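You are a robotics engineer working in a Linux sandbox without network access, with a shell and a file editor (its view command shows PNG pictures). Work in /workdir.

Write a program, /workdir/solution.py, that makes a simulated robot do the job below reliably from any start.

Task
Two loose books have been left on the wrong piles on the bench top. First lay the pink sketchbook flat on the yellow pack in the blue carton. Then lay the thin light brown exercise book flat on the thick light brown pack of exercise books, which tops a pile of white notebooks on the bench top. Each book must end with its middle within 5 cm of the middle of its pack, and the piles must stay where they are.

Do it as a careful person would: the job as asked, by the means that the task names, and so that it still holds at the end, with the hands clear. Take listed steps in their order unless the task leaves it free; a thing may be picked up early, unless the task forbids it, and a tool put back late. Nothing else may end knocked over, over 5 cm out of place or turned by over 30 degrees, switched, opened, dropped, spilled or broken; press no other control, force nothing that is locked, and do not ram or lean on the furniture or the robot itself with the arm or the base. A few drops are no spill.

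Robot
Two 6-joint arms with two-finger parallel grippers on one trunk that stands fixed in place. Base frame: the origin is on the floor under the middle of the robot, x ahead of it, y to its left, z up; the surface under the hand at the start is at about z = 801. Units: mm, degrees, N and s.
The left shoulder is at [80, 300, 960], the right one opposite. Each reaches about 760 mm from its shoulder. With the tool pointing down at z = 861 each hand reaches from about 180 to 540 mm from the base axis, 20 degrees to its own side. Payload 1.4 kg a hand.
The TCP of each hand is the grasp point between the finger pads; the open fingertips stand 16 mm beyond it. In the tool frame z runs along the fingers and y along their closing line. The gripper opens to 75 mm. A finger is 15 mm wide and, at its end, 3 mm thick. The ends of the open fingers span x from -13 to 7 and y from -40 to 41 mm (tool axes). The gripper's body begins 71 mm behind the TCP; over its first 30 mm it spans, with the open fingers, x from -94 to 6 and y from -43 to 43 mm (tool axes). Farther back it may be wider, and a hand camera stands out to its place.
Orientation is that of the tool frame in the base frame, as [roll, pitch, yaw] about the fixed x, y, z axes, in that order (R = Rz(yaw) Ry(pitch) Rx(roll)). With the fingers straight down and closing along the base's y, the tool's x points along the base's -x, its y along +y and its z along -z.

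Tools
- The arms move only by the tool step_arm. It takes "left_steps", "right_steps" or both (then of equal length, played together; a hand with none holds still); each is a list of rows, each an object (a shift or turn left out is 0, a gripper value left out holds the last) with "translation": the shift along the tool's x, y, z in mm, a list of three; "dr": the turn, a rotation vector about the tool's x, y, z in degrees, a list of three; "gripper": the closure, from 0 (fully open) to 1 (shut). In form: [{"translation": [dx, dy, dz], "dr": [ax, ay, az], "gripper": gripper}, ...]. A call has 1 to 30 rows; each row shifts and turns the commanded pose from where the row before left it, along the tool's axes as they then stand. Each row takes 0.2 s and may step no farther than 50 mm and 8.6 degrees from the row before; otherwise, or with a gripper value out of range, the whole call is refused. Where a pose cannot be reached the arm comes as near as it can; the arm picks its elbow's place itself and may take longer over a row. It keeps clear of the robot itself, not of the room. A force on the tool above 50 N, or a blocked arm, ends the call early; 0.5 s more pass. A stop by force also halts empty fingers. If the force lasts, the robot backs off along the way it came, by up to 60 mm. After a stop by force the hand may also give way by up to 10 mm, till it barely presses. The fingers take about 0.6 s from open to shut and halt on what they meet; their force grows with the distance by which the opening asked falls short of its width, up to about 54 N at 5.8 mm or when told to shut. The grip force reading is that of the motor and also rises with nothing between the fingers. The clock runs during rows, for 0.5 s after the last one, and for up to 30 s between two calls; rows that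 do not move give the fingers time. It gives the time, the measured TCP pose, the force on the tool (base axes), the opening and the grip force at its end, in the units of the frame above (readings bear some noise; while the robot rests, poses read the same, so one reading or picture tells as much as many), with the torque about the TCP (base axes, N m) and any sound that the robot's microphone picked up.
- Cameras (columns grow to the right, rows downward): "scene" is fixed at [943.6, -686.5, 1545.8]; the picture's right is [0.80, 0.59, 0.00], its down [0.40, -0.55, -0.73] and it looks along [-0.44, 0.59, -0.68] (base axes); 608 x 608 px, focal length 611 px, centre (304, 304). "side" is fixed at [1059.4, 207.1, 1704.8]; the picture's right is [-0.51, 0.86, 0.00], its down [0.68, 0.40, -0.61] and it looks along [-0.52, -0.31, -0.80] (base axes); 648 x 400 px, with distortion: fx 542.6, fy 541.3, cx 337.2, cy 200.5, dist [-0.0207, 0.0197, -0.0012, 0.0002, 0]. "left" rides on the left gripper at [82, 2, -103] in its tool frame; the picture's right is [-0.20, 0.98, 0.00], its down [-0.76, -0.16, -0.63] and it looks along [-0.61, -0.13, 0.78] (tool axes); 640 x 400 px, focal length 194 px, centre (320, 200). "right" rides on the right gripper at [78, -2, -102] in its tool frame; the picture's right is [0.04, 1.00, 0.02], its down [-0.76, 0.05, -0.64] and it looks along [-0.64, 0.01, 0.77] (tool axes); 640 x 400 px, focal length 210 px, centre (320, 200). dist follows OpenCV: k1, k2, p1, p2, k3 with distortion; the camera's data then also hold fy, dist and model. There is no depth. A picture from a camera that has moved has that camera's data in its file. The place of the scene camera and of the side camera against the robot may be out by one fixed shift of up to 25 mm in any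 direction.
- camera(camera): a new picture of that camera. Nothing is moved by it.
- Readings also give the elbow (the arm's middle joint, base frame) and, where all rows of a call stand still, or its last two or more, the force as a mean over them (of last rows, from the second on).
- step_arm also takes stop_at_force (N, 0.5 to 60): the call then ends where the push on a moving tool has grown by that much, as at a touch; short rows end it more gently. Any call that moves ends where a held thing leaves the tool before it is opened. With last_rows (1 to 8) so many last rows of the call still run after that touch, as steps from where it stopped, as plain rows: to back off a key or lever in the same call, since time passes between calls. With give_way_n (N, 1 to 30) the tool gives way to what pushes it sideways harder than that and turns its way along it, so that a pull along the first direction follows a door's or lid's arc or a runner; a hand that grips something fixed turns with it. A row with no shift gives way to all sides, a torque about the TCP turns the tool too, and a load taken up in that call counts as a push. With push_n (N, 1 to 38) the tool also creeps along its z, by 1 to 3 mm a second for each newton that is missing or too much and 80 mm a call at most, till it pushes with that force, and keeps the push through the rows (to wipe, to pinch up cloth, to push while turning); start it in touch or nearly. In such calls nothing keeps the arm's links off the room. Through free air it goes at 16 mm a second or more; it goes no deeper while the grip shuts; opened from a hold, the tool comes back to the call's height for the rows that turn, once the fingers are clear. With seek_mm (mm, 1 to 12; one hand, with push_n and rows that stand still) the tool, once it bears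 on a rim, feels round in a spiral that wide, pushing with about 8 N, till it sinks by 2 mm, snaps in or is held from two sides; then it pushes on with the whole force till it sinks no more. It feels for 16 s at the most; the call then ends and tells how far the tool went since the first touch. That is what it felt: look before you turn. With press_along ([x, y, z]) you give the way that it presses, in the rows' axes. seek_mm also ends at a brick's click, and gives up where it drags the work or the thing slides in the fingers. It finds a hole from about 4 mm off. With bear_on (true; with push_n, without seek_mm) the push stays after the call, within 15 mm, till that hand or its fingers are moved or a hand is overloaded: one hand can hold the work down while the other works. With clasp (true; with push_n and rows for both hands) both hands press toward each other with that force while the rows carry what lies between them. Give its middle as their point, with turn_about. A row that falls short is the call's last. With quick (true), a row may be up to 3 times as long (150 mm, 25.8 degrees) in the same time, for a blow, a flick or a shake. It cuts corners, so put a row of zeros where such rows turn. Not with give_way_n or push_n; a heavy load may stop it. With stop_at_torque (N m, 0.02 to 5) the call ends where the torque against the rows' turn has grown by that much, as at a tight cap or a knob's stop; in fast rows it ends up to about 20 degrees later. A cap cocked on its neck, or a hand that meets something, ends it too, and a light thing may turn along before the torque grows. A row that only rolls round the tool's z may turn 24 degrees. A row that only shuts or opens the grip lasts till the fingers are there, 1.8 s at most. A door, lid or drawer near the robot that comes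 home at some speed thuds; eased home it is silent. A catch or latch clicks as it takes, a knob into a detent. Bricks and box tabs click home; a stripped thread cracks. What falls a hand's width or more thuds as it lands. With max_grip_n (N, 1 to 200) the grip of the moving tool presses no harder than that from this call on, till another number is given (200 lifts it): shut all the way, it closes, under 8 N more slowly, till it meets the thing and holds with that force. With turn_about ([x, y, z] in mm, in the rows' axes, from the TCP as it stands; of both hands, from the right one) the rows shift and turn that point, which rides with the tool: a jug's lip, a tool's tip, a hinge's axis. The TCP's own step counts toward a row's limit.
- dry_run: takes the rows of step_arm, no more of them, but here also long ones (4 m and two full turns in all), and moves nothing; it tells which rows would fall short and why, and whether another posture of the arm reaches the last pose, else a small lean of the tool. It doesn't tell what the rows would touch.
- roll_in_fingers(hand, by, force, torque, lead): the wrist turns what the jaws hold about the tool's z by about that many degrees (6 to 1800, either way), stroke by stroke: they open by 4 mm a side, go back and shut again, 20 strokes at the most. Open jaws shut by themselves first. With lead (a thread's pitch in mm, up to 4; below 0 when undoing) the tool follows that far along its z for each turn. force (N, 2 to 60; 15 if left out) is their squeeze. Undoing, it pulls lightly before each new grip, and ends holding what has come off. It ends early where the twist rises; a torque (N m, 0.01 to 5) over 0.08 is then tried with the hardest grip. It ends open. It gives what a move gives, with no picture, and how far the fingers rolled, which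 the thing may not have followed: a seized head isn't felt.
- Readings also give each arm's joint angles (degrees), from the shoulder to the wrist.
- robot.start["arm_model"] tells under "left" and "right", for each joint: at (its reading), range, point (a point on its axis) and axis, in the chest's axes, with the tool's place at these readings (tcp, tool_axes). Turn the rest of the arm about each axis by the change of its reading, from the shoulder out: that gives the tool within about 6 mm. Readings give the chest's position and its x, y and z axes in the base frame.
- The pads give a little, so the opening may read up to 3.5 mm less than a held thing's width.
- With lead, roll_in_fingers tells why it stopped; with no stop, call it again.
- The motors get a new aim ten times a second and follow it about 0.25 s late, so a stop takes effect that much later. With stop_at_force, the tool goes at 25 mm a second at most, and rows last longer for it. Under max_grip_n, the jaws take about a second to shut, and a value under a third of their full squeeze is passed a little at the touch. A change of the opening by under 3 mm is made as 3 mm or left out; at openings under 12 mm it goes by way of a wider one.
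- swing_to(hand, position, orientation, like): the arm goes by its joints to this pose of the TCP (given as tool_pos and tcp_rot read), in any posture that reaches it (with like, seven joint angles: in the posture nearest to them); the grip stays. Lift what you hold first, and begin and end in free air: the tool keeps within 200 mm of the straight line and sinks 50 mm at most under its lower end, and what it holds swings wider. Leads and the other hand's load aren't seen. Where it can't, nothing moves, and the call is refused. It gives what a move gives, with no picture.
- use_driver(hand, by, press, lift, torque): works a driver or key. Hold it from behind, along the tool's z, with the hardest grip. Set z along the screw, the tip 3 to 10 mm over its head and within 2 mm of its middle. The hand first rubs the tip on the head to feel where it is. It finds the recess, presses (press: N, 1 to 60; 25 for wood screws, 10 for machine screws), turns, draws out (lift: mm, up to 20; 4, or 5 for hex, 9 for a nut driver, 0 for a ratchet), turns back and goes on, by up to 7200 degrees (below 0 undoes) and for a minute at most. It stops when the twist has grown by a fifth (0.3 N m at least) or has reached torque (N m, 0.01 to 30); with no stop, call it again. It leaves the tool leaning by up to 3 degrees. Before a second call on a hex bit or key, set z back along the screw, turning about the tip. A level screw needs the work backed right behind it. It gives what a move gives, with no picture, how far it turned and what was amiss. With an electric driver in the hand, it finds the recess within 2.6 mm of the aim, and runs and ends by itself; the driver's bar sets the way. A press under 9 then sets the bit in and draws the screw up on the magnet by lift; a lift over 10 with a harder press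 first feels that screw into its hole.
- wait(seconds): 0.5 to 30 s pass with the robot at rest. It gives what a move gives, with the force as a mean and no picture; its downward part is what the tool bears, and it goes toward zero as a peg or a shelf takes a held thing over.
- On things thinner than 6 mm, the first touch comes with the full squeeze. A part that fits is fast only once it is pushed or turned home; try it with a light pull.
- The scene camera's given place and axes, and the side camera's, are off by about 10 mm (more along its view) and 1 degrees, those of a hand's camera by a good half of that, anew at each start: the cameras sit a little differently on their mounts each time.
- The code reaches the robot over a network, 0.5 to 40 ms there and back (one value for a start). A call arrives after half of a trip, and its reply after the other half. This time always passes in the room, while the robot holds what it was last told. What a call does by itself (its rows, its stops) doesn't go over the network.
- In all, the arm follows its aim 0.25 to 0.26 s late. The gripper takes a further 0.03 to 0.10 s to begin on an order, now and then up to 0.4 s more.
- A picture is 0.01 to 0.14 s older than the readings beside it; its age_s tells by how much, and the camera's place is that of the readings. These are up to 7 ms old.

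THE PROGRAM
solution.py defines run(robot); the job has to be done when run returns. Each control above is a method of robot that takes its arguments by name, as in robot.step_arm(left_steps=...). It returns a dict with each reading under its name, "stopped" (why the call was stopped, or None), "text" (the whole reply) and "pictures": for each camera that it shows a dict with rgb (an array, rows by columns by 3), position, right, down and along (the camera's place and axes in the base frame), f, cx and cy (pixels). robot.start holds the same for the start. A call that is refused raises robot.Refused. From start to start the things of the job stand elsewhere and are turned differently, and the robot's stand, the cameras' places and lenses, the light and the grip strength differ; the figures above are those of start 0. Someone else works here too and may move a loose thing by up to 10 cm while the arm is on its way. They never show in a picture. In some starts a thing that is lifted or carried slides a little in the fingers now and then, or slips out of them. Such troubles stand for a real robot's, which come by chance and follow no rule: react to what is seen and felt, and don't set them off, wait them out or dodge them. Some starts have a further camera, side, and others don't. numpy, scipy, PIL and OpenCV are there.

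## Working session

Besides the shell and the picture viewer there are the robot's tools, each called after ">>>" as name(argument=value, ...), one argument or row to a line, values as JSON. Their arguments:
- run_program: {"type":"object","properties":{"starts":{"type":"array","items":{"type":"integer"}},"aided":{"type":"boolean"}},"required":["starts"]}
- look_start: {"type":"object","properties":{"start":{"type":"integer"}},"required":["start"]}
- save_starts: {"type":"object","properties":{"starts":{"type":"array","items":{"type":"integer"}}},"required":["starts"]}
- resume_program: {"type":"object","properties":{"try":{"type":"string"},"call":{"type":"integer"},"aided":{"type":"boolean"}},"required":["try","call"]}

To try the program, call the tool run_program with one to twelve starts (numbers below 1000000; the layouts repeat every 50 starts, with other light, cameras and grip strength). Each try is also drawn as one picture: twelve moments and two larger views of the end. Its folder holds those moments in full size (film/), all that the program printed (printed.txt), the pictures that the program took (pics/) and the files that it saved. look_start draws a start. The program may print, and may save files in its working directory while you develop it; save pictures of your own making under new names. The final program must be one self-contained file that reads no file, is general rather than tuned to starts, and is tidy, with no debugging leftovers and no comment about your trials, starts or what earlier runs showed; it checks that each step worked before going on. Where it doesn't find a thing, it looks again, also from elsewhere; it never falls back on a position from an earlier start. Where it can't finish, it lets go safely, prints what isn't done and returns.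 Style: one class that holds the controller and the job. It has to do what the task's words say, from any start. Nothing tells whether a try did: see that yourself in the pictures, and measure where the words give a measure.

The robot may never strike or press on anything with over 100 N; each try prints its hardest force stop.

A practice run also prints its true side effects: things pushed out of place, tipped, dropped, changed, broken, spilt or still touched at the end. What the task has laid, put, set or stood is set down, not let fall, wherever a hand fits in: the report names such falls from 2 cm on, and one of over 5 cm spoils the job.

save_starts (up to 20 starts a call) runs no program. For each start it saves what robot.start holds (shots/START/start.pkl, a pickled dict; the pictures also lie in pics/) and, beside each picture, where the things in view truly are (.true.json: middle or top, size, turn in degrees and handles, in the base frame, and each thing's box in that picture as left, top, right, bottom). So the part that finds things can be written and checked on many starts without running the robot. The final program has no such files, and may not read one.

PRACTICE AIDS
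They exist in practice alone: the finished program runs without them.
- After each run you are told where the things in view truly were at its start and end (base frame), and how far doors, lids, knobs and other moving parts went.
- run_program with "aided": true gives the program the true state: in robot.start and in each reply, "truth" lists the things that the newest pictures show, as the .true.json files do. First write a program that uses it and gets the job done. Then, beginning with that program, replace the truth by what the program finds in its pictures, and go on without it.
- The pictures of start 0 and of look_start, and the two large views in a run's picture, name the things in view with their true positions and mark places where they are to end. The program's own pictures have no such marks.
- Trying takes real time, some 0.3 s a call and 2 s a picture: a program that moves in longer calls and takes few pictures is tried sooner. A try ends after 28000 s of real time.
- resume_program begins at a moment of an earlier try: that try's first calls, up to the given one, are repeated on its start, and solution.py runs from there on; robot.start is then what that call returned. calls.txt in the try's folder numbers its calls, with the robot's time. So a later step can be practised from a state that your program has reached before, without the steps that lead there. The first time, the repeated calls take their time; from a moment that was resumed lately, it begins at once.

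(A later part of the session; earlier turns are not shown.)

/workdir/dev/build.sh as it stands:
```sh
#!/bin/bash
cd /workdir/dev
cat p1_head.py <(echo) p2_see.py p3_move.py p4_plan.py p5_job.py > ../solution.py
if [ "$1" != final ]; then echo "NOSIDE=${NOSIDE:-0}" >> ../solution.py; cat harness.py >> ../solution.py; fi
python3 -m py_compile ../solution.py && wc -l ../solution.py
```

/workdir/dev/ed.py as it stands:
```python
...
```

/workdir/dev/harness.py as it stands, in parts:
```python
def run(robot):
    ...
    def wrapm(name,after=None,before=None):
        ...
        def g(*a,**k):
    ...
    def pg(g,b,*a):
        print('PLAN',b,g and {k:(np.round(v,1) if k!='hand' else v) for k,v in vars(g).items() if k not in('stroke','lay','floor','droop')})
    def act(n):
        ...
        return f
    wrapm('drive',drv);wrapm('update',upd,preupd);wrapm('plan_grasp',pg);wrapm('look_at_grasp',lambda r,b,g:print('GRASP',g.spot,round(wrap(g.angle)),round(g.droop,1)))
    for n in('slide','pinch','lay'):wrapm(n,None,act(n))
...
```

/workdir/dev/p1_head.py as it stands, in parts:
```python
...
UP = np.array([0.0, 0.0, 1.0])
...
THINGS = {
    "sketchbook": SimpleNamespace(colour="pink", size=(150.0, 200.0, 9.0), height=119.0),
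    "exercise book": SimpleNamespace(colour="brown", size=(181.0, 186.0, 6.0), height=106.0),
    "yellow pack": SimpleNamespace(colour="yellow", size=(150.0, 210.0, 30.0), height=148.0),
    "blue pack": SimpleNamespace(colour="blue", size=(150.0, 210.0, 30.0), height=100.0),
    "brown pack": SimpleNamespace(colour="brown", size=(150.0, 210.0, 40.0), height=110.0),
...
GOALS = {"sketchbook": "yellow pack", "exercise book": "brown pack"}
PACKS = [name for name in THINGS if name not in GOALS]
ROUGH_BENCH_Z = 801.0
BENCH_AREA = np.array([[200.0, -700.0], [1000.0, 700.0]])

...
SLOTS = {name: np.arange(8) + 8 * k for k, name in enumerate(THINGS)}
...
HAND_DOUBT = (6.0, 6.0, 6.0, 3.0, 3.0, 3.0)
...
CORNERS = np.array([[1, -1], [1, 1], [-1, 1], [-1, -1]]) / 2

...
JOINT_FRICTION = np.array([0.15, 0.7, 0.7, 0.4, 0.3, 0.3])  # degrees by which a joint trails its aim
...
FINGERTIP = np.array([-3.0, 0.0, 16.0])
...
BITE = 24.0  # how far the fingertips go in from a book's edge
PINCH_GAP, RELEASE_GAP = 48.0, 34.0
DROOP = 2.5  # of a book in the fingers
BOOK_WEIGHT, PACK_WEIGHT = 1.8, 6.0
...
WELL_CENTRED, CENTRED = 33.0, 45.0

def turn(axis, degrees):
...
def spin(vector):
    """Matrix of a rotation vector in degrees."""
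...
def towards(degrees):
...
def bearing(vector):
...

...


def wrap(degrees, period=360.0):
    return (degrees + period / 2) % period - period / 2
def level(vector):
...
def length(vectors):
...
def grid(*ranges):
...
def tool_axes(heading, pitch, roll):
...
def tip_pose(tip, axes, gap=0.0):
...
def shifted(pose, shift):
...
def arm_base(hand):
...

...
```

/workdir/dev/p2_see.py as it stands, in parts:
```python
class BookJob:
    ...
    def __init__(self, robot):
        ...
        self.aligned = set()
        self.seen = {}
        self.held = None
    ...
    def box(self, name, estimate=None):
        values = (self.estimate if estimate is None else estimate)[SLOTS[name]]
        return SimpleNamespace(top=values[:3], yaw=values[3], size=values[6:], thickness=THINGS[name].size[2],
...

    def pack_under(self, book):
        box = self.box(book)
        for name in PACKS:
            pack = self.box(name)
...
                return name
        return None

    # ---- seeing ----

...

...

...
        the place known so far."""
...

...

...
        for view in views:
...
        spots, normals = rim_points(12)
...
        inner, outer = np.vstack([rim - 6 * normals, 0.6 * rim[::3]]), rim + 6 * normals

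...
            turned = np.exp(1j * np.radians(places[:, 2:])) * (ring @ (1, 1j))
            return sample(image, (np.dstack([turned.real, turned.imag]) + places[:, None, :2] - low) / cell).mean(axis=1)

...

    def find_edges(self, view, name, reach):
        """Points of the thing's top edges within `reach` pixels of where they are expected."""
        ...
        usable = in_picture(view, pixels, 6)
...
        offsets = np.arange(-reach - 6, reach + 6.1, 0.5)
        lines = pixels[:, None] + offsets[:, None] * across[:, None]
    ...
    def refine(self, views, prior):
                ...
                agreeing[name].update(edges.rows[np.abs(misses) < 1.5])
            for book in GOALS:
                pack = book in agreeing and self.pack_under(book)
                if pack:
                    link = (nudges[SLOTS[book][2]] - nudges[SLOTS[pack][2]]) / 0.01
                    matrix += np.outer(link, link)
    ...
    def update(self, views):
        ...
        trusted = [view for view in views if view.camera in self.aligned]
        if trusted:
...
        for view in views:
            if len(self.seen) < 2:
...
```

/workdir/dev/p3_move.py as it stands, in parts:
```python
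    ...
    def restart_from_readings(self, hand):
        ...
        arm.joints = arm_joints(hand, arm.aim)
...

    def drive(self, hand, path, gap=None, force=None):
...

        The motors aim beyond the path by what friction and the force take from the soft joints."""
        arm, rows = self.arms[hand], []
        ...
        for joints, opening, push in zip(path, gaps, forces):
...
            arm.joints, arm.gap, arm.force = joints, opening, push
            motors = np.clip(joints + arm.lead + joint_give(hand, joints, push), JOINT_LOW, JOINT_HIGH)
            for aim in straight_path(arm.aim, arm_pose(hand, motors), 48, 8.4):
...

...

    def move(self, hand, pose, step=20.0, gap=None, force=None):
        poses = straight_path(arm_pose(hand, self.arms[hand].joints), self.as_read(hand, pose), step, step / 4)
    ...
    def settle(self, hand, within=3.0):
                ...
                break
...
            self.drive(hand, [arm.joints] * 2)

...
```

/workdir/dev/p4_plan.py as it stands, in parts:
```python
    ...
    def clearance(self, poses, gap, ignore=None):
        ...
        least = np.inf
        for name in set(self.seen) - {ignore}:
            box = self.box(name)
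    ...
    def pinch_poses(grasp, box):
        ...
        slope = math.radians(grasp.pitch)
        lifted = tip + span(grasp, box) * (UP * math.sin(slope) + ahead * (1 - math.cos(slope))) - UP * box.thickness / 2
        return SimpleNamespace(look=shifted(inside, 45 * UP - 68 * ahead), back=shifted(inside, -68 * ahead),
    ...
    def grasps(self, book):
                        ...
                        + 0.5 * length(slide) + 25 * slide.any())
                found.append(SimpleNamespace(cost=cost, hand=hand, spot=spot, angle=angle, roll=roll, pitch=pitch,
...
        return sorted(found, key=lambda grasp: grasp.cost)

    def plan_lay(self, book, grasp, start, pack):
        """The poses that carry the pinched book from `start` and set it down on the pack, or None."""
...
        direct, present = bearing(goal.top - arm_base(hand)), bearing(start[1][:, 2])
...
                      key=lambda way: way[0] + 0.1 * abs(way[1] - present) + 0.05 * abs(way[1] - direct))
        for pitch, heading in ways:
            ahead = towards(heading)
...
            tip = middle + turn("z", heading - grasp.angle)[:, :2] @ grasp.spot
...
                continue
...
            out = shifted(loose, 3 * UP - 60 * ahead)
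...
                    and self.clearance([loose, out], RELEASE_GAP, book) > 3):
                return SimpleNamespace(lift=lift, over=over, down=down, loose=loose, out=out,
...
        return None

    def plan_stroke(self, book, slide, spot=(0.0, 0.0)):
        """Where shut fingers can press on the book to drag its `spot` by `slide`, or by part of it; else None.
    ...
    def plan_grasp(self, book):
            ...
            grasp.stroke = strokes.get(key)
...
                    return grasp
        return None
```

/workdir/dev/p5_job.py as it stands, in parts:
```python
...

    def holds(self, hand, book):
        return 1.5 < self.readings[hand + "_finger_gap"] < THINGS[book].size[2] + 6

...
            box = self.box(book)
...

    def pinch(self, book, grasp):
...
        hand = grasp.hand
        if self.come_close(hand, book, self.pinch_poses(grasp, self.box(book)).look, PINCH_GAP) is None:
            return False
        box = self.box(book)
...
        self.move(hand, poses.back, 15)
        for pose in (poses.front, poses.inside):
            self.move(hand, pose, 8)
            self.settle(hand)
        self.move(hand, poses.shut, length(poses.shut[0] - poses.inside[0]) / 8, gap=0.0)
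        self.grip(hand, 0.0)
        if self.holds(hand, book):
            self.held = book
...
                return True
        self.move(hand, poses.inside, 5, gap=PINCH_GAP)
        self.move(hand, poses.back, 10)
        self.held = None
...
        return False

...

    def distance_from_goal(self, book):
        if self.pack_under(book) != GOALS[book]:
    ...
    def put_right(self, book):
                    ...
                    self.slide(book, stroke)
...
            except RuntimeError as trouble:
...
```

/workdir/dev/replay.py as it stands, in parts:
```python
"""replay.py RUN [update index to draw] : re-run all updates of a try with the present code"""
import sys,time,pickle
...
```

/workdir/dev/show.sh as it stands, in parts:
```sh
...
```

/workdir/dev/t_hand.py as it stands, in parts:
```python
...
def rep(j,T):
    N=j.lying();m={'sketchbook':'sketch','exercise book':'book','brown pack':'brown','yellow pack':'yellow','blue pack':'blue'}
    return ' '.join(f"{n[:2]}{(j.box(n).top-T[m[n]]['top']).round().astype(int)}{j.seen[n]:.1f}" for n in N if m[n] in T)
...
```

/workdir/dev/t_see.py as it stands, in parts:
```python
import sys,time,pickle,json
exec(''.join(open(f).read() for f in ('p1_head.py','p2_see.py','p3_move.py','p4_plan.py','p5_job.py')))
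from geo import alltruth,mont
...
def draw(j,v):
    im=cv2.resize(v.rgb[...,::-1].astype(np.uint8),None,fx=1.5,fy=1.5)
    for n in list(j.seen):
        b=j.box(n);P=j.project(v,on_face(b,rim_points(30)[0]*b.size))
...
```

```bash
cd /workdir/dev; python3 - <<'E'
def edit(f,*pairs):
    s=open(f).read()
    for a,b in zip(pairs[::2],pairs[1::2]):
        assert a in s,(f,a)
        s=s.replace(a,b)
    open(f,'w').write(s)
def between(f,a,b,new):
    s=open(f).read();i=s.index(a);k=s.index(b,i) if b else len(s)
    open(f,'w').write(s[:i]+new+s[k:])
import inspect
open('ed.py','w').write('''def edit(f,*pairs):
    s=open(f).read()
    for a,b in zip(pairs[::2],pairs[1::2]):
        assert a in s,(f,a)
        s=s.replace(a,b)
    open(f,'w').write(s)
def between(f,a,b,new):
    s=open(f).read();i=s.index(a);k=s.index(b,i) if b else len(s)
    open(f,'w').write(s[:i]+new+s[k:])
''')
between('p2_see.py','    def lying(self)','    # ---- seeing','''    def pack_under(self, book):
        box = self.box(book)
        for name in PACKS:
            pack = self.box(name)
            if (name in self.seen and book != self.held and beyond_rim(pack, box.top) < 0
                    and abs(box.top[2] - box.thickness - pack.top[2]) < 14):
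                return name
        return None

''')
between('p2_see.py','    def search(self','    def find_edges','''    def behind(self, view, points, names):
        """Which of the points lie in line with one of these things, as the camera sees them."""
        error = self.estimate[SLOTS[view.camera]]
        eye = view.pivot + error[:3] + spin(error[3:]) @ (view.position - view.pivot)
        hidden = np.zeros(points.shape[:-1], bool)
        for box in map(self.box, names):
            source, rays = (eye - box.top) @ box.axes, (points - eye) @ box.axes
            for depth in (0, box.thickness):
                hits = source[:2] - rays[..., :2] * (source[2] + depth) / rays[..., 2:]
                hidden |= (np.abs(hits) < box.size / 2 + 5).all(axis=-1)
        return hidden

    def search(self, name, views, origin, normal=UP, reach=700.0):
        """The place in a plane where the thing's outline fits its colour best, and the fit (0 to 1) there and at
        the place known so far."""
        cell, thing = 4.0, THINGS[name]
        low, high = np.clip([origin[:2] - reach, origin[:2] + reach], *BENCH_AREA)
        flat = np.dstack(np.meshgrid(*(np.arange(a, b + cell, cell) + cell / 2 for a, b in zip(low, high))))

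        def height(places):
            return origin[2] - (places - origin[:2]) @ normal[:2] / normal[2]

        points = np.dstack([flat, height(flat)])
        others = [other for other in self.seen if other != name]
        screens = [other for other in others if other in GOALS or THINGS[other].colour == thing.colour]
        colour, unsure = np.zeros(flat.shape[:2], np.float32), np.ones(flat.shape[:2], np.float32)
        for view in views:
            pixels = self.project(view, points)
            hidden = self.behind(view, points, screens) | ~in_picture(view, pixels)
            colour = np.maximum(colour, sample(self.face_mask(view, name), pixels) * ~hidden)
            unsure *= np.maximum(sample(view.masks[thing.colour].astype(np.float32), pixels), hidden)
        inside = np.maximum(colour, 0.6 * unsure)
        spots, normals = rim_points(12)
        rim = spots * thing.size[:2]
        inner, outer = np.vstack([rim - 6 * normals, 0.6 * rim[::3]]), rim + 6 * normals

        def mean(image, ring, places):
            turned = np.exp(1j * np.radians(places[:, 2:])) * (ring @ (1, 1j))
            return sample(image, (np.dstack([turned.real, turned.imag]) + places[:, None, :2] - low) / cell).mean(axis=1)

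        def fit(places, evidence=0.15):
            return ((mean(inside, inner, places) - 0.6 * mean(colour, outer, places))
                    * (mean(colour, inner, places) >= evidence))

        known = fit(self.estimate[None, SLOTS[name][[0, 1, 3]]], 0.0)[0]
        near = cv2.blur(inside, (31, 31)) * (cv2.blur(colour, (51, 51)) > 0.04)
        for other in others:
            if name in PACKS and other in PACKS:
                near[beyond_rim(self.box(other), points) < 60] = 0
        middles = flat[::3, ::3][near[::3, ::3] >= max(0.75 * near.max(), 0.2)][:800]
        if not len(middles):
            return None, 0.0, known
        places = np.vstack([np.c_[middles, np.full(len(middles), yaw)] for yaw in range(0, 180, 6)])
        steps = np.arange(-6, 7, 2)
        places = (places[np.argsort(-fit(places))[:8], None] + grid(steps, steps, steps / 2)).reshape(-1, 3)
        fits = fit(places)
        best = places[fits.argmax()]
        return np.array([*best[:2], height(best[:2]), best[2]]), fits.max(), known

    def relocate(self, views, names=THINGS):
        """Find things that are not known yet, or that lie elsewhere than thought; tell whether there were any."""
        changed = False
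        for name in names:
            thing, box = THINGS[name], self.box(name)
            if name in self.seen:
                place, fit, known = self.search(name, views, box.top, box.axes[:, 2], 260.0)
                if fit > max(0.55, known + 0.12):
                    self.assume(name, place, (30, 30, 8, 15))
                    changed = True
            else:
                benches = [self.box(other).top[2] - THINGS[other].height for other in self.seen] or [ROUGH_BENCH_Z]
                place, fit, _ = self.search(name, views, np.r_[BENCH_AREA.mean(axis=0), np.median(benches) + thing.height])
                if fit > 0.5:
                    self.assume(name, (*place, 0, 0, *thing.size[:2]), (60, 60, 20, 20, 0.2, 0.2, 1.5, 1.5))
                    self.seen[name] = 0.0
                    changed = True
        for view in views:
            view.faces.clear()
        return changed

''')
edit('p2_see.py','''        for book in GOALS:
            if name in PACKS and book in self.lying():
                usable &= beyond_rim(self.box(book), on_face(box, rim - 5 * normals)) > 5
''','''        usable &= ~self.behind(view, on_face(box, rim - 5 * normals), (GOALS.keys() & self.seen) - {name})
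''','self.lying()','self.seen','''        if trusted:
            self.relocate(trusted)
''','''        if trusted:
            self.relocate(trusted, GOALS)
''')
edit('p3_move.py','arm.lead, arm.trim, arm.force = np.zeros(6), np.zeros(6), np.zeros(3)','arm.lead, arm.force = np.zeros(6), np.zeros(3)',
'what friction, the force and the trim take','what friction and the force take',
'''            arm.lead = np.clip(arm.lead + 3 * (joints - arm.joints), -JOINT_FRICTION, JOINT_FRICTION)
''','''            arm.lead = np.clip(arm.lead + 3 * (joints - arm.joints), np.minimum(arm.lead, -JOINT_FRICTION),
                               np.maximum(arm.lead, JOINT_FRICTION))
''',' + arm.trim + joint_give',' + joint_give',
'''            lead = arm.lead + np.clip(arm.joints - arm_joints(hand, pose), -1.5, 1.5)
            arm.lead = np.clip(lead, -JOINT_FRICTION, JOINT_FRICTION)
            arm.trim = arm.trim + 0.8 * (lead - arm.lead)
''','''            arm.lead = np.clip(arm.lead + arm.joints - arm_joints(hand, pose), -JOINT_FRICTION - 1, JOINT_FRICTION + 1)
''','''        self.arms[hand].trim = np.zeros(6)
''','','''    def move(self''','''    def true_pose(self, hand):
        (position, axes), (shift, rotation) = self.read_pose(hand), self.arms[hand].error
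        return position + axes @ shift, axes @ rotation

    def move(self''')
edit('p1_head.py','DROOP = 4.0','DROOP = 2.5','SLIDE_PRESS, SLIDE_DRAG = 6.0, 3.0','SLIDE_PRESS, SLIDE_DRAG = 9.0, 4.5','[[250.0, -650.0], [950.0, 650.0]]','[[200.0, -700.0], [1000.0, 700.0]]')
edit('p4_plan.py','set(self.lying())','set(self.seen)',
'''            span = ((CORNERS * box.size - spot) @ towards(angle)[:2]).max()
''','','''angle=angle, span=span, roll=roll,
                                             pitch=pitch, slide=slide))''','''angle=angle, roll=roll, pitch=pitch,
                                             droop=DROOP, floor=pack.top[2], slide=slide))''',
'lifted = tip + grasp.span * (','lifted = tip + span(grasp, box) * (')
between('p4_plan.py','    def plan_lay','    def plan_stroke','''    def plan_lay(self, book, grasp, start, pack):
        """The poses that carry the pinched book from `start` and set it down on the pack, or None."""
        hand, box, goal = grasp.hand, self.box(book), self.box(pack)
        direct, present = bearing(goal.top - arm_base(hand)), bearing(start[1][:, 2])
        ways = sorted(itertools.product((6, 10, 15, 20, 26), present + np.arange(-90, 91, 10)),
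                      key=lambda way: way[0] + 0.1 * abs(way[1] - present) + 0.05 * abs(way[1] - direct))
        for pitch, heading in ways:
            ahead = towards(heading)
            hang = span(grasp, box) * math.sin(math.radians(pitch + grasp.droop)) + box.thickness / 2
            middle = goal.top - 6 * ahead
            tip = middle + turn("z", heading - grasp.angle)[:, :2] @ grasp.spot
            lift = tip_pose(level(start[0] + start[1] @ FINGERTIP) + UP * (max(goal.top[2], grasp.floor) + 18 + hang),
                            tool_axes(present, pitch, grasp.roll))
            down = tip_pose(tip + UP * hang, tool_axes(heading, pitch, grasp.roll))
            over = shifted(down, 18 * UP - 20 * ahead)
            if joint_margin(hand, lift, over, down) < 5:
                continue
            loose = tip_pose(tip + 9 * UP, tool_axes(heading, 30, grasp.roll), RELEASE_GAP)
            out = shifted(loose, 3 * UP - 60 * ahead)
            if (joint_margin(hand, loose, out, *straight_path(lift, over, 60, 20)) > 5
                    and self.clearance([down], box.thickness, book) > 4
                    and self.clearance([lift, *straight_path(lift, over, 40, 15)], box.thickness, book) > 8
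                    and self.clearance([loose, out], RELEASE_GAP, book) > 3):
                return SimpleNamespace(lift=lift, over=over, down=down, loose=loose, out=out,
                                       place=(*(middle + UP * box.thickness), heading - grasp.angle, 0, 0))
        return None

''')
open('p1_head.py','a').write('''

def span(grasp, box):
    """How far the book reaches ahead of the fingertips."""
    return ((CORNERS * box.size - grasp.spot) @ towards(grasp.angle)[:2]).max()
''')
between('p5_job.py','    def holds(','    def distance_from_goal','''    def holds(self, hand, book):
        return 1.5 < self.readings[hand + "_finger_gap"] < THINGS[book].size[2] + 6

    def look_at_grasp(self, book, grasp):
        """Look at the held book and the packs, and put into `grasp` how the book truly sits in the fingers."""
        position, axes = self.true_pose(grasp.hand)
        tip, heading, pitch = position + axes @ FINGERTIP, bearing(axes[:, 2]), slope_of(axes[:, 2])
        yaw, tilt = heading - grasp.angle, (pitch + grasp.droop) * towards(heading + 90)
        top = tip - spin(tilt) @ turn("z", yaw) @ (*grasp.spot, -THINGS[book].size[2] / 2)
        self.assume(book, (*top, yaw, *tilt[:2]), (10, 10, 5, 6, 2, 2))
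        self.update([self.view(camera) for camera in self.fixed_cameras])
        if self.seen[book] > 0.5:
            box = self.box(book)
            grasp.spot, grasp.angle = (tip - box.top) @ box.axes[:, :2], heading - box.yaw
            grasp.droop = np.clip(math.degrees(math.asin(box.axes[:, 2] @ towards(heading))) - pitch, 0, 15)

    def pinch(self, book, grasp):
        """Take the book by the faces of its free edge, and tell whether it is held well."""
        hand = grasp.hand
        if self.come_close(hand, book, self.pinch_poses(grasp, self.box(book)).look, PINCH_GAP) is None:
            return False
        box = self.box(book)
        poses, place = self.pinch_poses(grasp, box), (*box.top, box.yaw, 0, 0)
        self.move(hand, poses.back, 15)
        for pose in (poses.front, poses.inside):
            self.move(hand, pose, 8)
            self.settle(hand)
        self.move(hand, poses.shut, length(poses.shut[0] - poses.inside[0]) / 8, gap=0.0)
        self.grip(hand, 0.0)
        if self.holds(hand, book):
            self.held = book
            self.look_at_grasp(book, grasp)
            if (box.size / 2 - np.abs(grasp.spot)).min() > BITE / 3:
                return True
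        self.move(hand, poses.inside, 5, gap=PINCH_GAP)
        self.move(hand, poses.back, 10)
        self.held = None
        self.assume(book, place, LAID_DOUBT)
        return False

    def lay(self, book, grasp):
        """Carry the book over, set its far edge down, and let its near edge slide off the lower finger."""
        hand = grasp.hand
        plan = self.plan_lay(book, grasp, self.true_pose(hand), GOALS[book]) or grasp.lay
        self.move(hand, plan.lift, 10, force=BOOK_WEIGHT * UP)
        self.settle(hand, 6)
        for _ in range(3):
            self.move(hand, plan.over)
            if not self.holds(hand, book):
                raise RuntimeError(f"the {book} slipped out")
            self.look_at_grasp(book, grasp)
            before, plan = plan, self.plan_lay(book, grasp, plan.over, GOALS[book]) or plan
            if length(plan.over[0] - before.over[0]) < 25:
                break
        self.move(hand, plan.down, 6)
        self.grip(hand, 16.0)
        self.move(hand, plan.loose, 10, gap=RELEASE_GAP, force=np.zeros(3))
        self.move(hand, plan.out, 8)
        self.held = None
        self.assume(book, plan.place, LAID_DOUBT)

''')
edit('p5_job.py','''                elif plan := self.pinch(book, grasp):
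                    self.lay(book, hand, plan)''','''                elif self.pinch(book, grasp):
                    self.lay(book, grasp)''')
edit('p4_plan.py','''            if (grasp.stroke or not grasp.slide.any()) and self.plan_lay(book, grasp, poses.shut, GOALS[book]):
                return grasp''','''            if grasp.stroke or not grasp.slide.any():
                grasp.lay = self.plan_lay(book, grasp, poses.shut, GOALS[book])
                if grasp.lay:
                    return grasp''')
edit('p1_head.py','CORNERS =','LAID_DOUBT = (15.0, 15.0, 2.0, 8.0, 0.2, 0.2)\nCORNERS =','def wrap(','''def slope_of(direction):
    """Degrees by which a unit vector points below level."""
    return math.degrees(math.asin(-direction[2]))


def wrap(''','WELL_CENTRED, CENTRED = 30.0','WELL_CENTRED, CENTRED = 33.0')
edit('p2_see.py','values = (self.estimate if estimate is None else estimate)[SLOTS[name]]','values = (self.estimate if estimate is None else estimate)[SLOTS[name]]')
edit('harness.py','j.lying()','j.seen',"if k!='stroke'}","if k not in('stroke','lay','floor','droop')}","wrapm('plan_grasp',pg)","wrapm('plan_grasp',pg);wrapm('look_at_grasp',lambda r,b,g:print('GRASP',g.spot,round(wrap(g.angle)),round(g.droop,1)))")
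for f in('t_see.py','replay.py'):edit(f,'j.lying()','list(j.seen)')
E
./build.sh; python3 replay.py 008_start27 | tail -8;python3 replay.py 008_start28; python3 t_plan.py | grep -c NONE; python3 t_see.py | awk '{print $1,$2}' | tr '\n' ','
```

```text
997 ../solution.py
71 sk[ 4  3 -4  0]1.0 ex[ 4 -1 -3  0]1.0 ye[ 4  1 -5  0]0.1 bl[ 4 -1 -4  1]0.4 br[ 3  0 -4  0]0.9 0.4s
97 sk[ 4  3 -4  0]1.0 ex[ 4 -1 -5  0]0.9 ye[ 6  1 -5 -1]0.1 bl[ 5 -2 -4  1]1.0 br[ 3  0 -5  0]0.2 0.3s
104 sk[ 4  3 -4  0]1.0 ex[ 4 -1 -5  0]0.8 ye[ 7  1 -5 -1]0.1 bl[ 5 -2 -4  1]1.0 br[ 3  0 -4  0]0.2 0.3s
120 sk[ 4  3 -4  0]1.0 ex[ 5 -1 -5  0]0.8 ye[ 3  1 -5  0]0.1 bl[ 5 -2 -4  1]1.0 br[ 4  0 -4  0]0.3 0.3s
127 sk[ 4  3 -4  0]1.0 ex[ 5 -1 -5  0]0.9 ye[ 4  0 -5  0]0.1 bl[ 5 -2 -4  1]1.0 br[ 4  0 -4  0]0.2 0.3s
143 sk[ 4  3 -4  0]1.0 ex[ 5  0 -5  0]0.9 ye[ 6  0 -5  0]0.1 bl[ 5 -2 -4  1]1.0 br[ 3  0 -4  0]0.4 0.3s
150 sk[ 4  3 -4  0]1.0 ex[ 5  0 -5  0]0.9 ye[ 3 -1 -5  1]0.1 bl[ 5 -2 -4  1]1.0 br[ 3  0 -4  0]0.3 0.3s
166 sk[ 4  3 -4  0]1.0 ex[ 5  0 -5  0]0.9 ye[ 4 -2 -5  1]0.1 bl[ 5 -2 -4  1]1.0 br[ 3  0 -4  0]0.4 0.3s
11 sk[ 1 -3  0 -1]1.0 ex[ 1 -2  0 -1]1.0 ye[ 1 -2 -3  0]0.9 bl[-1 -3  0  0]0.4 br[ 0 -1 -1  0]0.5 0.7s
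18 sk[ 0 -2  2 -1]1.0 ex[-1 -2  2 -1]1.0 ye[ 0 -1 -1  0]0.9 bl[-2 -2  2  0]0.4 br[-1  0  2  0]0.4 0.3s
39 sk[ 1 -1  0  0]1.0 ex[-1 -2  1 -1]1.0 ye[-2 -2 -1  0]0.5 bl[-3 -3  1  0]0.4 br[-1 -1 -2  0]0.9 0.6s
46 sk[ 2  0 -1  0]1.0 ex[-1 -2  0 -1]1.0 ye[-1 -1 -2  0]0.5 bl[-2 -3  0 -1]0.4 br[ 0 -1 -2 -1]0.9 0.3s
64 sk[ 1  0 -1  0]1.0 ex[-1 -2  0 -1]1.0 ye[-1 -1 -2  0]0.4 bl[-2 -3  0 -1]0.4 br[ 0  0 -3 -1]0.9 0.4s
71 sk[ 1  0 -1 -1]1.0 ex[-3 -2  0 -1]1.0 ye[-1  0 -2  0]0.4 bl[-4 -2  0 -1]0.4 br[-1 -1 -2 -1]0.9 0.4s
92 sk[ 1  0 -1 -1]1.0 ex[ 0 -2 -1 -1]0.9 ye[-1  0 -2  0]0.5 bl[-2 -3  0  0]1.0 br[-1 -1 -3  0]0.4 0.4s
0
0 5,1 5,2 5,3 5,4 5,5 4,6 5,7 5,8 5,9 5,10 5,11 5,12 5,13 5,14 5,15 5,16 5,17 5,18 5,19 5,20 5,21 5,22 5,23 5,24 5,25 5,26 5,27 5,28 4,29 5,30 5,31 5,32 5,33 5,34 5,35 5,36 5,37 5,38 5,39 5,Traceback (most recent call last):
  File "/workdir/dev/t_plan.py", line 28, in <module>
    j.estimate[SLOTS['sketchbook'][:4]]=L.place if L else (*(j.box('yellow pack').top+9*UP),0)
    ~~~~~~~~~~^^^^^^^^^^^^^^^^^^^^^^^^^
ValueError: shape mismatch: value array of shape (6,) could not be broadcast to indexing result of shape (4,)
```

```bash
cd /workdir/dev; sed -i "s/=L.place if L/=L.place[:4] if L/" t_plan.py; python3 t_plan.py | cut -d'|' -f1 | grep -E "NONE|p26|p20|/2[06]|/15"
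```

```text
35 [665   4] oh27 l+ sp[51 76] hd-18 sl0 p20 lay-18/6 S[-8 30]l36 0.0s 
36 [782 -25] oh130 l- sp[ 51 -76] hd-3 sl24 p26 lay-3/6 0.1s 
```

>>> run_program(
  starts=[1,2,3,4,5,6,7,8],
  aided=true,
)

```text
start 1: the program ran to its end; ended at 74 s after 60 calls; force stops 0; side effects: none; picture: runs/009_start1/film.png
truly, at the start (base frame, mm): sketchbook middle [662.0, -13.0, 923.0], turned -146.0 degrees; small notebook pack of five middle [606.0, 221.0, 941.0], turned 91.0 degrees; exercise book middle [672.0, -320.0, 911.0], turned -90.0 degrees; exercise book pack of six middle [694.0, -46.0, 898.0], turned -146.0 degrees; small notebook pack of five middle [603.0, 222.0, 869.0], turned 91.0 degrees; small notebook pack of five middle [606.0, 221.0, 907.0], turned 90.0 degrees; small notebook pack of five middle [601.0, 227.0, 831.0], turned 95.0 degrees; display carton middle [612.0, 225.0, 859.0], turned -90.0 degrees; small notebook pack of five middle [717.0, -320.0, 893.0], turned -90.0 degrees; notebook pack of five middle [737.0, -321.0, 861.0], turned -90.0 degrees; notebook pack of five middle [737.0, -321.0, 826.0], turned -90.0 degrees; bench basket pull handle middle [691.0, 420.0, 1034.0], turned to -0.0 degrees (shut 0.0, open 140.0); bench basket front left wheel middle [794.0, 271.0, 839.0], turned to 0.0 degrees (shut 0.0, open 360.0); rubber stamp middle [680.0, -614.0, 847.0], turned -44.0 degrees; notebook pack of five middle [724.0, -30.0, 861.0], turned 14.0 degrees; notebook pack of five middle [724.0, -30.0, 826.0], turned 14.0 degrees
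truly, at the end (base frame, mm): sketchbook middle [595.0, 218.0, 960.0], turned -152.0 degrees; small notebook pack of five middle [606.0, 221.0, 940.0], turned 91.0 degrees; exercise book middle [686.0, -45.0, 921.0], turned -87.0 degrees; exercise book pack of six middle [694.0, -46.0, 898.0], turned -146.0 degrees; small notebook pack of five middle [606.0, 221.0, 907.0], turned 90.0 degrees
truly, parts that move: bench basket pull handle turns from 0 (shut) to 140 (open) degrees: -0 at the start, -0 to -0 on the way, -0 at the end; bench basket front left wheel turns from 0 (shut) to 360 (open) degrees: 0 at the start, 0 to 0 on the way, 0 at the end; bench basket front handle turns from 0 (shut) to 92 (open) degrees: -0 at the start, -0 to -0 on the way, -0 at the end; bench basket front right wheel turns from 0 (shut) to 360 (open) degrees: 0 at the start, 0 to 0 on the way, 0 at the end
pinch:sk lay:sk pinch:ex lay:ex [12, 7]

start 2: the program ran to its end; ended at 135 s after 100 calls; force stops 0; side effects: none; picture: runs/009_start2/film.png
truly, at the start (base frame, mm): sketchbook middle [676.0, 33.0, 909.0], turned 127.0 degrees; small notebook pack of five middle [603.0, 296.0, 927.0], turned -99.0 degrees; exercise book middle [622.0, -247.0, 898.0], turned -97.0 degrees; exercise book pack of six middle [645.0, -1.0, 885.0], turned 127.0 degrees; small notebook pack of five middle [667.0, -252.0, 880.0], turned -97.0 degrees; notebook pack of five middle [687.0, -255.0, 847.0], turned -97.0 degrees; small notebook pack of five middle [603.0, 296.0, 893.0], turned -100.0 degrees; small notebook pack of five middle [606.0, 296.0, 855.0], turned -99.0 degrees; notebook pack of five middle [687.0, -255.0, 812.0], turned -97.0 degrees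; small notebook pack of five middle [607.0, 300.0, 818.0], turned 83.0 degrees; display carton middle [620.0, 302.0, 849.0], turned -97.0 degrees; rubber stamp middle [673.0, -525.0, 834.0], turned -59.0 degrees; marker pen middle [726.0, -463.0, 804.0], turned -53.0 degrees; notebook pack of five middle [708.0, 18.0, 847.0], turned -7.0 degrees
truly, at the end (base frame, mm): sketchbook middle [593.0, 299.0, 947.0], turned 124.0 degrees; small notebook pack of five middle [605.0, 296.0, 927.0], turned -99.0 degrees; exercise book middle [638.0, 0.0, 908.0], turned -96.0 degrees; exercise book pack of six middle [645.0, -1.0, 885.0], turned 127.0 degrees; small notebook pack of five middle [605.0, 296.0, 893.0], turned -100.0 degrees; small notebook pack of five middle [607.0, 296.0, 855.0], turned -99.0 degrees
truly, parts that move: bench basket front left wheel turns from 0 (shut) to 360 (open) degrees: 0 at the start, 0 to 0 on the way, 0 at the end; bench basket pull handle turns from 0 (shut) to 140 (open) degrees: -0 at the start, -0 to -0 on the way, -0 at the end; bench basket front handle turns from 0 (shut) to 92 (open) degrees: -0 at the start, -0 to -0 on the way, -0 at the end; bench basket front right wheel turns from 0 (shut) to 360 (open) degrees: 0 at the start, 0 to 0 on the way, 0 at the end
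slide:sk pinch:sk lay:sk slide:sk pinch:ex lay:ex [10, 7]

start 3: the program ran to its end; ended at 276 s after 218 calls; force stops 0; side effects: none; picture: runs/009_start3/film.png
truly, at the start (base frame, mm): sketchbook middle [631.0, 31.0, 919.0], turned -157.0 degrees; small notebook pack of five middle [552.0, 260.0, 937.0], turned -88.0 degrees; exercise book middle [635.0, -281.0, 907.0], turned -88.0 degrees; exercise book pack of six middle [657.0, -7.0, 894.0], turned -157.0 degrees; small notebook pack of five middle [552.0, 260.0, 903.0], turned -89.0 degrees; small notebook pack of five middle [555.0, 260.0, 865.0], turned -88.0 degrees; display carton middle [551.0, 262.0, 857.0], turned -88.0 degrees; small notebook pack of five middle [550.0, 259.0, 827.0], turned 89.0 degrees; small notebook pack of five middle [680.0, -279.0, 889.0], turned -88.0 degrees; notebook pack of five middle [700.0, -278.0, 857.0], turned -88.0 degrees; notebook pack of five middle [700.0, -278.0, 822.0], turned -88.0 degrees; rubber stamp middle [646.0, -569.0, 843.0], turned -43.0 degrees; bench basket pull handle middle [622.0, 459.0, 1030.0], turned to -0.0 degrees (shut 0.0, open 140.0); bench basket front left wheel middle [732.0, 315.0, 835.0], turned to 0.0 degrees (shut 0.0, open 360.0); notebook pack of five middle [692.0, 14.0, 857.0], turned 5.0 degrees; notebook pack of five middle [692.0, 14.0, 822.0], turned 5.0 degrees
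truly, at the end (base frame, mm): sketchbook middle [620.0, 25.0, 919.0], turned -160.0 degrees; small notebook pack of five middle [552.0, 260.0, 937.0], turned -88.0 degrees; exercise book middle [635.0, -281.0, 907.0], turned -88.0 degrees; exercise book pack of six middle [656.0, -7.0, 894.0], turned -157.0 degrees; small notebook pack of five middle [552.0, 260.0, 903.0], turned -89.0 degrees; small notebook pack of five middle [555.0, 260.0, 865.0], turned -88.0 degrees; display carton middle [551.0, 262.0, 857.0], turned -88.0 degrees; small notebook pack of five middle [550.0, 259.0, 827.0], turned 89.0 degrees; bench basket pull handle middle [622.0, 459.0, 1030.0], turned to -0.0 degrees (shut 0.0, open 140.0)
truly, parts that move: bench basket pull handle turns from 0 (shut) to 140 (open) degrees: -0 at the start, -0 to -0 on the way, -0 at the end; bench basket front left wheel turns from 0 (shut) to 360 (open) degrees: 0 at the start, 0 to 0 on the way, 0 at the end; bench basket front handle turns from 0 (shut) to 92 (open) degrees: -0 at the start, -0 to -0 on the way, -0 at the end
slide:sk slide:sk slide:sk slide:sk slide:sk slide:sk slide:sk slide:sk slide:sk slide:sk [None, None]

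start 4: the program ran to its end; ended at 83 s after 65 calls; force stops 0; side effects: none; picture: runs/009_start4/film.png
truly, at the start (base frame, mm): sketchbook middle [665.0, 64.0, 905.0], turned -35.0 degrees; small notebook pack of five middle [601.0, 344.0, 923.0], turned -98.0 degrees; exercise book middle [639.0, -197.0, 893.0], turned -93.0 degrees; exercise book pack of six middle [684.0, 106.0, 880.0], turned -35.0 degrees; small notebook pack of five middle [601.0, 344.0, 889.0], turned -99.0 degrees; small notebook pack of five middle [604.0, 344.0, 851.0], turned -98.0 degrees; display carton middle [600.0, 350.0, 844.0], turned -93.0 degrees; small notebook pack of five middle [684.0, -199.0, 875.0], turned -93.0 degrees; small notebook pack of five middle [605.0, 351.0, 813.0], turned 78.0 degrees; notebook pack of five middle [704.0, -200.0, 843.0], turned -93.0 degrees; notebook pack of five middle [704.0, -200.0, 808.0], turned -93.0 degrees; rubber stamp middle [686.0, -470.0, 829.0], turned -113.0 degrees; marker pen middle [782.0, -414.0, 799.0], turned -122.0 degrees
truly, at the end (base frame, mm): sketchbook middle [588.0, 349.0, 942.0], turned -41.0 degrees; small notebook pack of five middle [601.0, 344.0, 923.0], turned -98.0 degrees; exercise book middle [675.0, 109.0, 903.0], turned -91.0 degrees; exercise book pack of six middle [683.0, 105.0, 880.0], turned -35.0 degrees; small notebook pack of five middle [601.0, 344.0, 889.0], turned -99.0 degrees; small notebook pack of five middle [604.0, 344.0, 851.0], turned -98.0 degrees; display carton middle [600.0, 350.0, 844.0], turned -93.0 degrees
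truly, parts that move: bench basket pull handle turns from 0 (shut) to 140 (open) degrees: -0 at the start, -0 to -0 on the way, -0 at the end; bench basket front handle turns from 0 (shut) to 92 (open) degrees: -0 at the start, -0 to -0 on the way, -0 at the end
pinch:sk lay:sk pinch:ex lay:ex [11, 8]

start 5: the program ran to its end; ended at 82 s after 62 calls; force stops 0; side effects: none; picture: runs/009_start5/film.png
truly, at the start (base frame, mm): sketchbook middle [617.0, 154.0, 906.0], turned -128.0 degrees; small notebook pack of five middle [539.0, 424.0, 924.0], turned -90.0 degrees; exercise book middle [600.0, -121.0, 894.0], turned -90.0 degrees; exercise book pack of six middle [657.0, 133.0, 881.0], turned -128.0 degrees; small notebook pack of five middle [539.0, 424.0, 890.0], turned -92.0 degrees; small notebook pack of five middle [541.0, 424.0, 852.0], turned -91.0 degrees; display carton middle [540.0, 425.0, 843.0], turned -90.0 degrees; small notebook pack of five middle [536.0, 430.0, 814.0], turned 89.0 degrees; rubber stamp middle [670.0, -409.0, 830.0], turned -112.0 degrees; small notebook pack of five middle [645.0, -121.0, 876.0], turned -90.0 degrees; notebook pack of five middle [665.0, -121.0, 844.0], turned -90.0 degrees; notebook pack of five middle [665.0, -121.0, 809.0], turned -90.0 degrees; notebook pack of five middle [670.0, 157.0, 844.0], turned 15.0 degrees; notebook pack of five middle [670.0, 157.0, 809.0], turned 15.0 degrees; marker pen middle [791.0, -376.0, 800.0], turned -69.0 degrees
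truly, at the end (base frame, mm): sketchbook middle [532.0, 423.0, 943.0], turned -116.0 degrees; small notebook pack of five middle [539.0, 424.0, 924.0], turned -90.0 degrees; exercise book middle [654.0, 136.0, 904.0], turned -79.0 degrees; exercise book pack of six middle [657.0, 133.0, 881.0], turned -128.0 degrees; small notebook pack of five middle [539.0, 424.0, 890.0], turned -92.0 degrees; small notebook pack of five middle [541.0, 424.0, 852.0], turned -91.0 degrees; display carton middle [540.0, 425.0, 843.0], turned -90.0 degrees; small notebook pack of five middle [536.0, 430.0, 814.0], turned 89.0 degrees
truly, parts that move: bench basket front left wheel turns from 0 (shut) to 360 (open) degrees: 0 at the start, 0 to 0 on the way, 0 at the end; bench basket pull handle turns from 0 (shut) to 140 (open) degrees: -0 at the start, -0 to -0 on the way, -0 at the end; bench basket front handle turns from 0 (shut) to 92 (open) degrees: -0 at the start, -0 to -0 on the way, -0 at the end
pinch:sk lay:sk pinch:ex lay:ex [5, 5]

start 6: the program ran to its end; ended at 93 s after 72 calls; force stops 0; side effects: booklet on the floor; picture: runs/009_start6/film.png
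truly, at the start (base frame, mm): sketchbook middle [710.0, 116.0, 919.0], turned 67.0 degrees; small notebook pack of five middle [609.0, 408.0, 937.0], turned 81.0 degrees; exercise book middle [632.0, -141.0, 907.0], turned -94.0 degrees; exercise book pack of six middle [666.0, 125.0, 894.0], turned 67.0 degrees; rubber stamp middle [622.0, -405.0, 843.0], turned -108.0 degrees; small notebook pack of five middle [606.0, 409.0, 865.0], turned 81.0 degrees; small notebook pack of five middle [677.0, -145.0, 889.0], turned -94.0 degrees; small notebook pack of five middle [609.0, 408.0, 903.0], turned 80.0 degrees; display carton middle [607.0, 407.0, 856.0], turned -94.0 degrees; notebook pack of five middle [697.0, -146.0, 857.0], turned -94.0 degrees; notebook pack of five middle [697.0, -146.0, 822.0], turned -94.0 degrees; marker pen middle [738.0, -406.0, 813.0], turned -70.0 degrees; ink pad middle [739.0, -596.0, 812.0], turned -76.0 degrees
truly, at the end (base frame, mm): small notebook pack of five middle [609.0, 408.0, 937.0], turned 81.0 degrees; exercise book middle [632.0, -141.0, 907.0], turned -94.0 degrees; exercise book pack of six middle [666.0, 125.0, 894.0], turned 67.0 degrees; small notebook pack of five middle [609.0, 408.0, 903.0], turned 80.0 degrees; small notebook pack of five middle [606.0, 409.0, 865.0], turned 81.0 degrees
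truly, parts that move: bench basket pull handle turns from 0 (shut) to 140 (open) degrees: -0 at the start, -0 to -0 on the way, -0 at the end; bench basket front handle turns from 0 (shut) to 92 (open) degrees: -0 at the start, -0 to -0 on the way, -0 at the end
slide:sk pinch:sk lay:sk [5, None]

start 7: the program ran to its end; ended at 65 s after 52 calls; force stops 0; side effects: booklet on the floor; booklet was dropped, not set down; sketchbook was let fall 87 cm into its place; picture: runs/009_start7/film.png
truly, at the start (base frame, mm): sketchbook middle [631.0, -64.0, 912.0], turned -100.0 degrees; small notebook pack of five middle [595.0, 220.0, 930.0], turned -96.0 degrees; exercise book middle [613.0, -342.0, 900.0], turned -95.0 degrees; exercise book pack of six middle [677.0, -64.0, 887.0], turned -100.0 degrees; small notebook pack of five middle [658.0, -346.0, 882.0], turned -95.0 degrees; notebook pack of five middle [678.0, -348.0, 850.0], turned -95.0 degrees; notebook pack of five middle [678.0, -348.0, 815.0], turned -95.0 degrees; small notebook pack of five middle [595.0, 220.0, 896.0], turned -97.0 degrees; small notebook pack of five middle [598.0, 219.0, 858.0], turned -96.0 degrees; display carton middle [598.0, 207.0, 852.0], turned -95.0 degrees; notebook pack of five middle [711.0, -58.0, 850.0], turned 2.0 degrees; notebook pack of five middle [711.0, -58.0, 815.0], turned 2.0 degrees; rubber stamp middle [673.0, -600.0, 836.0], turned -113.0 degrees; bench basket pull handle middle [693.0, 394.0, 1023.0], turned to -0.0 degrees (shut 0.0, open 140.0)
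truly, at the end (base frame, mm): sketchbook middle [60.0, 533.0, 2.0], turned 9.0 degrees; small notebook pack of five middle [597.0, 219.0, 930.0], turned -96.0 degrees; exercise book middle [613.0, -342.0, 900.0], turned -95.0 degrees; exercise book pack of six middle [677.0, -64.0, 887.0], turned -100.0 degrees; small notebook pack of five middle [595.0, 220.0, 896.0], turned -97.0 degrees; small notebook pack of five middle [598.0, 219.0, 858.0], turned -96.0 degrees
truly, parts that move: bench basket pull handle turns from 0 (shut) to 140 (open) degrees: -0 at the start, -0 to -0 on the way, -0 at the end; bench basket front handle turns from 0 (shut) to 92 (open) degrees: -0 at the start, -0 to -0 on the way, -0 at the end; bench basket front left wheel turns from 0 (shut) to 360 (open) degrees: 0 at the start, 0 to 0 on the way, 0 at the end; bench basket front right wheel turns from 0 (shut) to 360 (open) degrees: 0 at the start, 0 to 0 on the way, 0 at the end
pinch:sk lay:sk [3, None]

start 8: the program ran to its end; ended at 171 s after 132 calls; force stops 0; side effects: none; picture: runs/009_start8/film.png
truly, at the start (base frame, mm): sketchbook middle [663.0, -34.0, 910.0], turned -179.0 degrees; small notebook pack of five middle [539.0, 196.0, 928.0], turned -84.0 degrees; exercise book middle [637.0, -339.0, 898.0], turned -88.0 degrees; exercise book pack of six middle [673.0, -78.0, 885.0], turned -179.0 degrees; small notebook pack of five middle [539.0, 196.0, 894.0], turned -86.0 degrees; small notebook pack of five middle [542.0, 196.0, 856.0], turned -85.0 degrees; small notebook pack of five middle [542.0, 204.0, 818.0], turned 93.0 degrees; display carton middle [556.0, 204.0, 847.0], turned -88.0 degrees; small notebook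 pack of five middle [682.0, -338.0, 880.0], turned -88.0 degrees; notebook pack of five middle [702.0, -337.0, 848.0], turned -88.0 degrees; notebook pack of five middle [702.0, -337.0, 813.0], turned -88.0 degrees; bench basket pull handle middle [627.0, 401.0, 1021.0], turned to -0.0 degrees (shut 0.0, open 140.0); notebook pack of five middle [694.0, -57.0, 848.0], turned 2.0 degrees; notebook pack of five middle [694.0, -57.0, 813.0], turned 2.0 degrees; rubber stamp middle [638.0, -608.0, 834.0], turned -70.0 degrees; bench basket front left wheel middle [736.0, 256.0, 826.0], turned to 0.0 degrees (shut 0.0, open 360.0)
truly, at the end (base frame, mm): sketchbook middle [528.0, 188.0, 947.0], turned -171.0 degrees; small notebook pack of five middle [537.0, 194.0, 928.0], turned -84.0 degrees; exercise book middle [664.0, -79.0, 908.0], turned -86.0 degrees; exercise book pack of six middle [674.0, -78.0, 885.0], turned -179.0 degrees; small notebook pack of five middle [540.0, 197.0, 894.0], turned -86.0 degrees; small notebook pack of five middle [543.0, 197.0, 856.0], turned -85.0 degrees; bench basket pull handle middle [627.0, 401.0, 1021.0], turned to -0.0 degrees (shut 0.0, open 140.0); small notebook pack of five middle [543.0, 204.0, 818.0], turned 93.0 degrees; display carton middle [556.0, 204.0, 847.0], turned -88.0 degrees
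truly, parts that move: bench basket pull handle turns from 0 (shut) to 140 (open) degrees: -0 at the start, -0 to -0 on the way, -0 at the end; bench basket front left wheel turns from 0 (shut) to 360 (open) degrees: 0 at the start, 0 to 0 on the way, 0 at the end; bench basket front handle turns from 0 (shut) to 92 (open) degrees: -0 at the start, -0 to -0 on the way, -0 at the end; bench basket front right wheel turns from 0 (shut) to 360 (open) degrees: 0 at the start, 0 to 0 on the way, 0 at the end
slide:sk pinch:sk lay:sk pinch:sk lay:sk slide:sk pinch:ex lay:ex [9, 11]
```

```bash
cd /workdir; for s in 6 7; do echo == $s; dev/show.sh 009_start$s | sed -n '/ACT lay/,$p' | head -24 | cut -c1-150; done
```

```text
== 6
ACT lay sketchbook 
 T sketchbook [689. 56. 983.5 65. 7. ]
 #53 lay874 move615 l tip [607.2 57.4 988.4] err [ 0.9 -0.7 -3.7] gap 8.6
 T sketchbook [578. 408. 986.5 65. 7. ]
 #54 lay877 move615 l tip [496.2 411.4 990.2] err [-1.8 -2. -1.9] gap 8.6
UPDATE 58 ['scene', 'side'] sk[-3 5 -2 0]0.9 ex[ 2 3 -3 0]1.0 ye[-2 7 -5 1]0.3 bl[ 1 4 -3 1]0.4 br[-2 4 -3 0]0.9 [ 4.5 -7. -7.7 0. 0.5 0.4]
GRASP [-34.9 70.6] -65 0.5
 T sketchbook [606. 411. 973.5 65. 6. ]
 #59 lay884 move615 l tip [524.1 413.4 976. ] err [1.6 0.1 1.9] gap 8.6
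 #60 lay885 grip620 l tip [524.5 413.3 977.6] err [2. 0. 3.4] gap 15.8
 T sketchbook [611. 412. 970.5 65. 6. ]
 #61 lay886 move615 l tip [531.3 413. 969.7] err [ 0.3 -0.2 -0.7] gap 34.9
 T sketchbook [557. 405. 968.5 63. 4. ]
 #62 lay887 move615 l tip [467.3 410.6 967.1] err [-3.6 -3.1 -6.1] gap 34.9
 T sketchbook [209. 343. 13.5 86. 0. ]
SOUND thud
UPDATE 70 ['scene', 'side', 'left'] sk[392 72 942 -21]0.0 ex[ 2 3 -3 0]1.0 ye[-2 7 -5 1]0.2 bl[ 1 4 -3 1]0.4 br[-2 4 -3 1]0.9 [ 0.6 0.5 0.2 2.4 -1. -0
UPDATE 80 ['scene', 'side', 'left', 'right'] sk[392 72 942 -21]0.0 ex[ 1 3 -4 0]1.0 ye[-3 7 -5 1]0.3 bl[ 1 4 -4 1]0.4 br[-3 4 -4 1]0.9 [ 3. 0.5 0.1 0.
UPDATE 90 ['scene', 'side', 'left', 'right'] sk[392 72 942 -21]0.0 ex[ 1 2 -3 0]1.0 ye[-2 6 -5 1]0.3 bl[ 1 3 -3 1]0.4 br[-3 3 -3 1]0.9 [ 0.8 3.2 -2.4 
Can't see the sketchbook.
Not done: the sketchbook does not lie on the middle of the yellow pack.
Not done: the exercise book does not lie on the middle of the brown pack.
== 7
ACT lay sketchbook 
 T sketchbook [ 635. -65. 979.5 -100. 6. ]
 #29 lay874 move615 l tip [564.8 -35.5 989.3] err [ 0.4 -1.1 -0.4] gap 8.6
 T sketchbook [ 569. 229. 980.5 -100. 6. ]
 #30 lay877 move615 l tip [499.8 260.1 988.3] err [-1.1 0. -1.3] gap 8.6
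UPDATE 34 ['scene', 'side'] sk[3 4 3 0]1.0 ex[2 1 3 0]1.0 ye[1 2 2 0]0.4 bl[1 2 3 0]0.4 br[2 2 3 0]0.9 [ -7.7 -24.4 10.2 -0. -0.2 0.3]
GRASP [14.4 75.5] -103 0.0
 T sketchbook [ 589. 223. 964.5 -100. 6. ]
 #35 lay884 move615 l tip [519.6 251.4 972.2] err [1. 0.2 0.2] gap 8.6
 T sketchbook [ 590. 223. 966.5 -100. 7. ]
 #36 lay885 grip620 l tip [520.3 251.3 978.1] err [1.6 0.1 5.6] gap 15.5
 T sketchbook [589. 222. 962.5 -99. 5. ]
 #37 lay886 move615 l tip [524. 247.5 966.7] err [-2.2 -0.4 -4.1] gap 35.0
 T sketchbook [534. 245. 962.5 -98. 5. ]
 #38 lay887 move615 l tip [467.7 271. 967.2] err [-3.3 -0.4 -6.7] gap 35.0
 T sketchbook [ 60. 533. 6.5 9. 0. ]
 T yellow pack [597. 219. 945. -96. 0.]
SOUND thud, thud
UPDATE 46 ['scene', 'side', 'left'] sk[ 530 -309 950 -19]0.0 ex[0 1 3 0]1.0 ye[-4 3 2 0]0.0 bl[-2 1 3 0]0.4 br[-1 2 2 0]0.9 [ 8.6 1. 5.3 -1.6 1.1 3.5]
UPDATE 56 ['scene', 'side', 'left', 'right'] sk[ 530 -309 949 -19]0.0 ex[-3 1 3 0]1.0 ye[-6 2 2 0]0.0 bl[-4 1 3 0]0.4 br[-4 1 2 0]0.9 [ 4.8 -2.6 -2.8 
UPDATE 66 ['scene', 'side', 'left', 'right'] sk[ 530 -309 949 -19]0.0 ex[-2 1 3 0]1.0 ye[-7 2 2 0]0.0 bl[-4 1 3 1]0.4 br[-4 1 2 0]0.9 [-0.9 3.8 -2.6 3
Can't see the sketchbook.
Not done: the sketchbook does not lie on the middle of the yellow pack.
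Not done: the exercise book does not lie on the middle of the brown pack.
```

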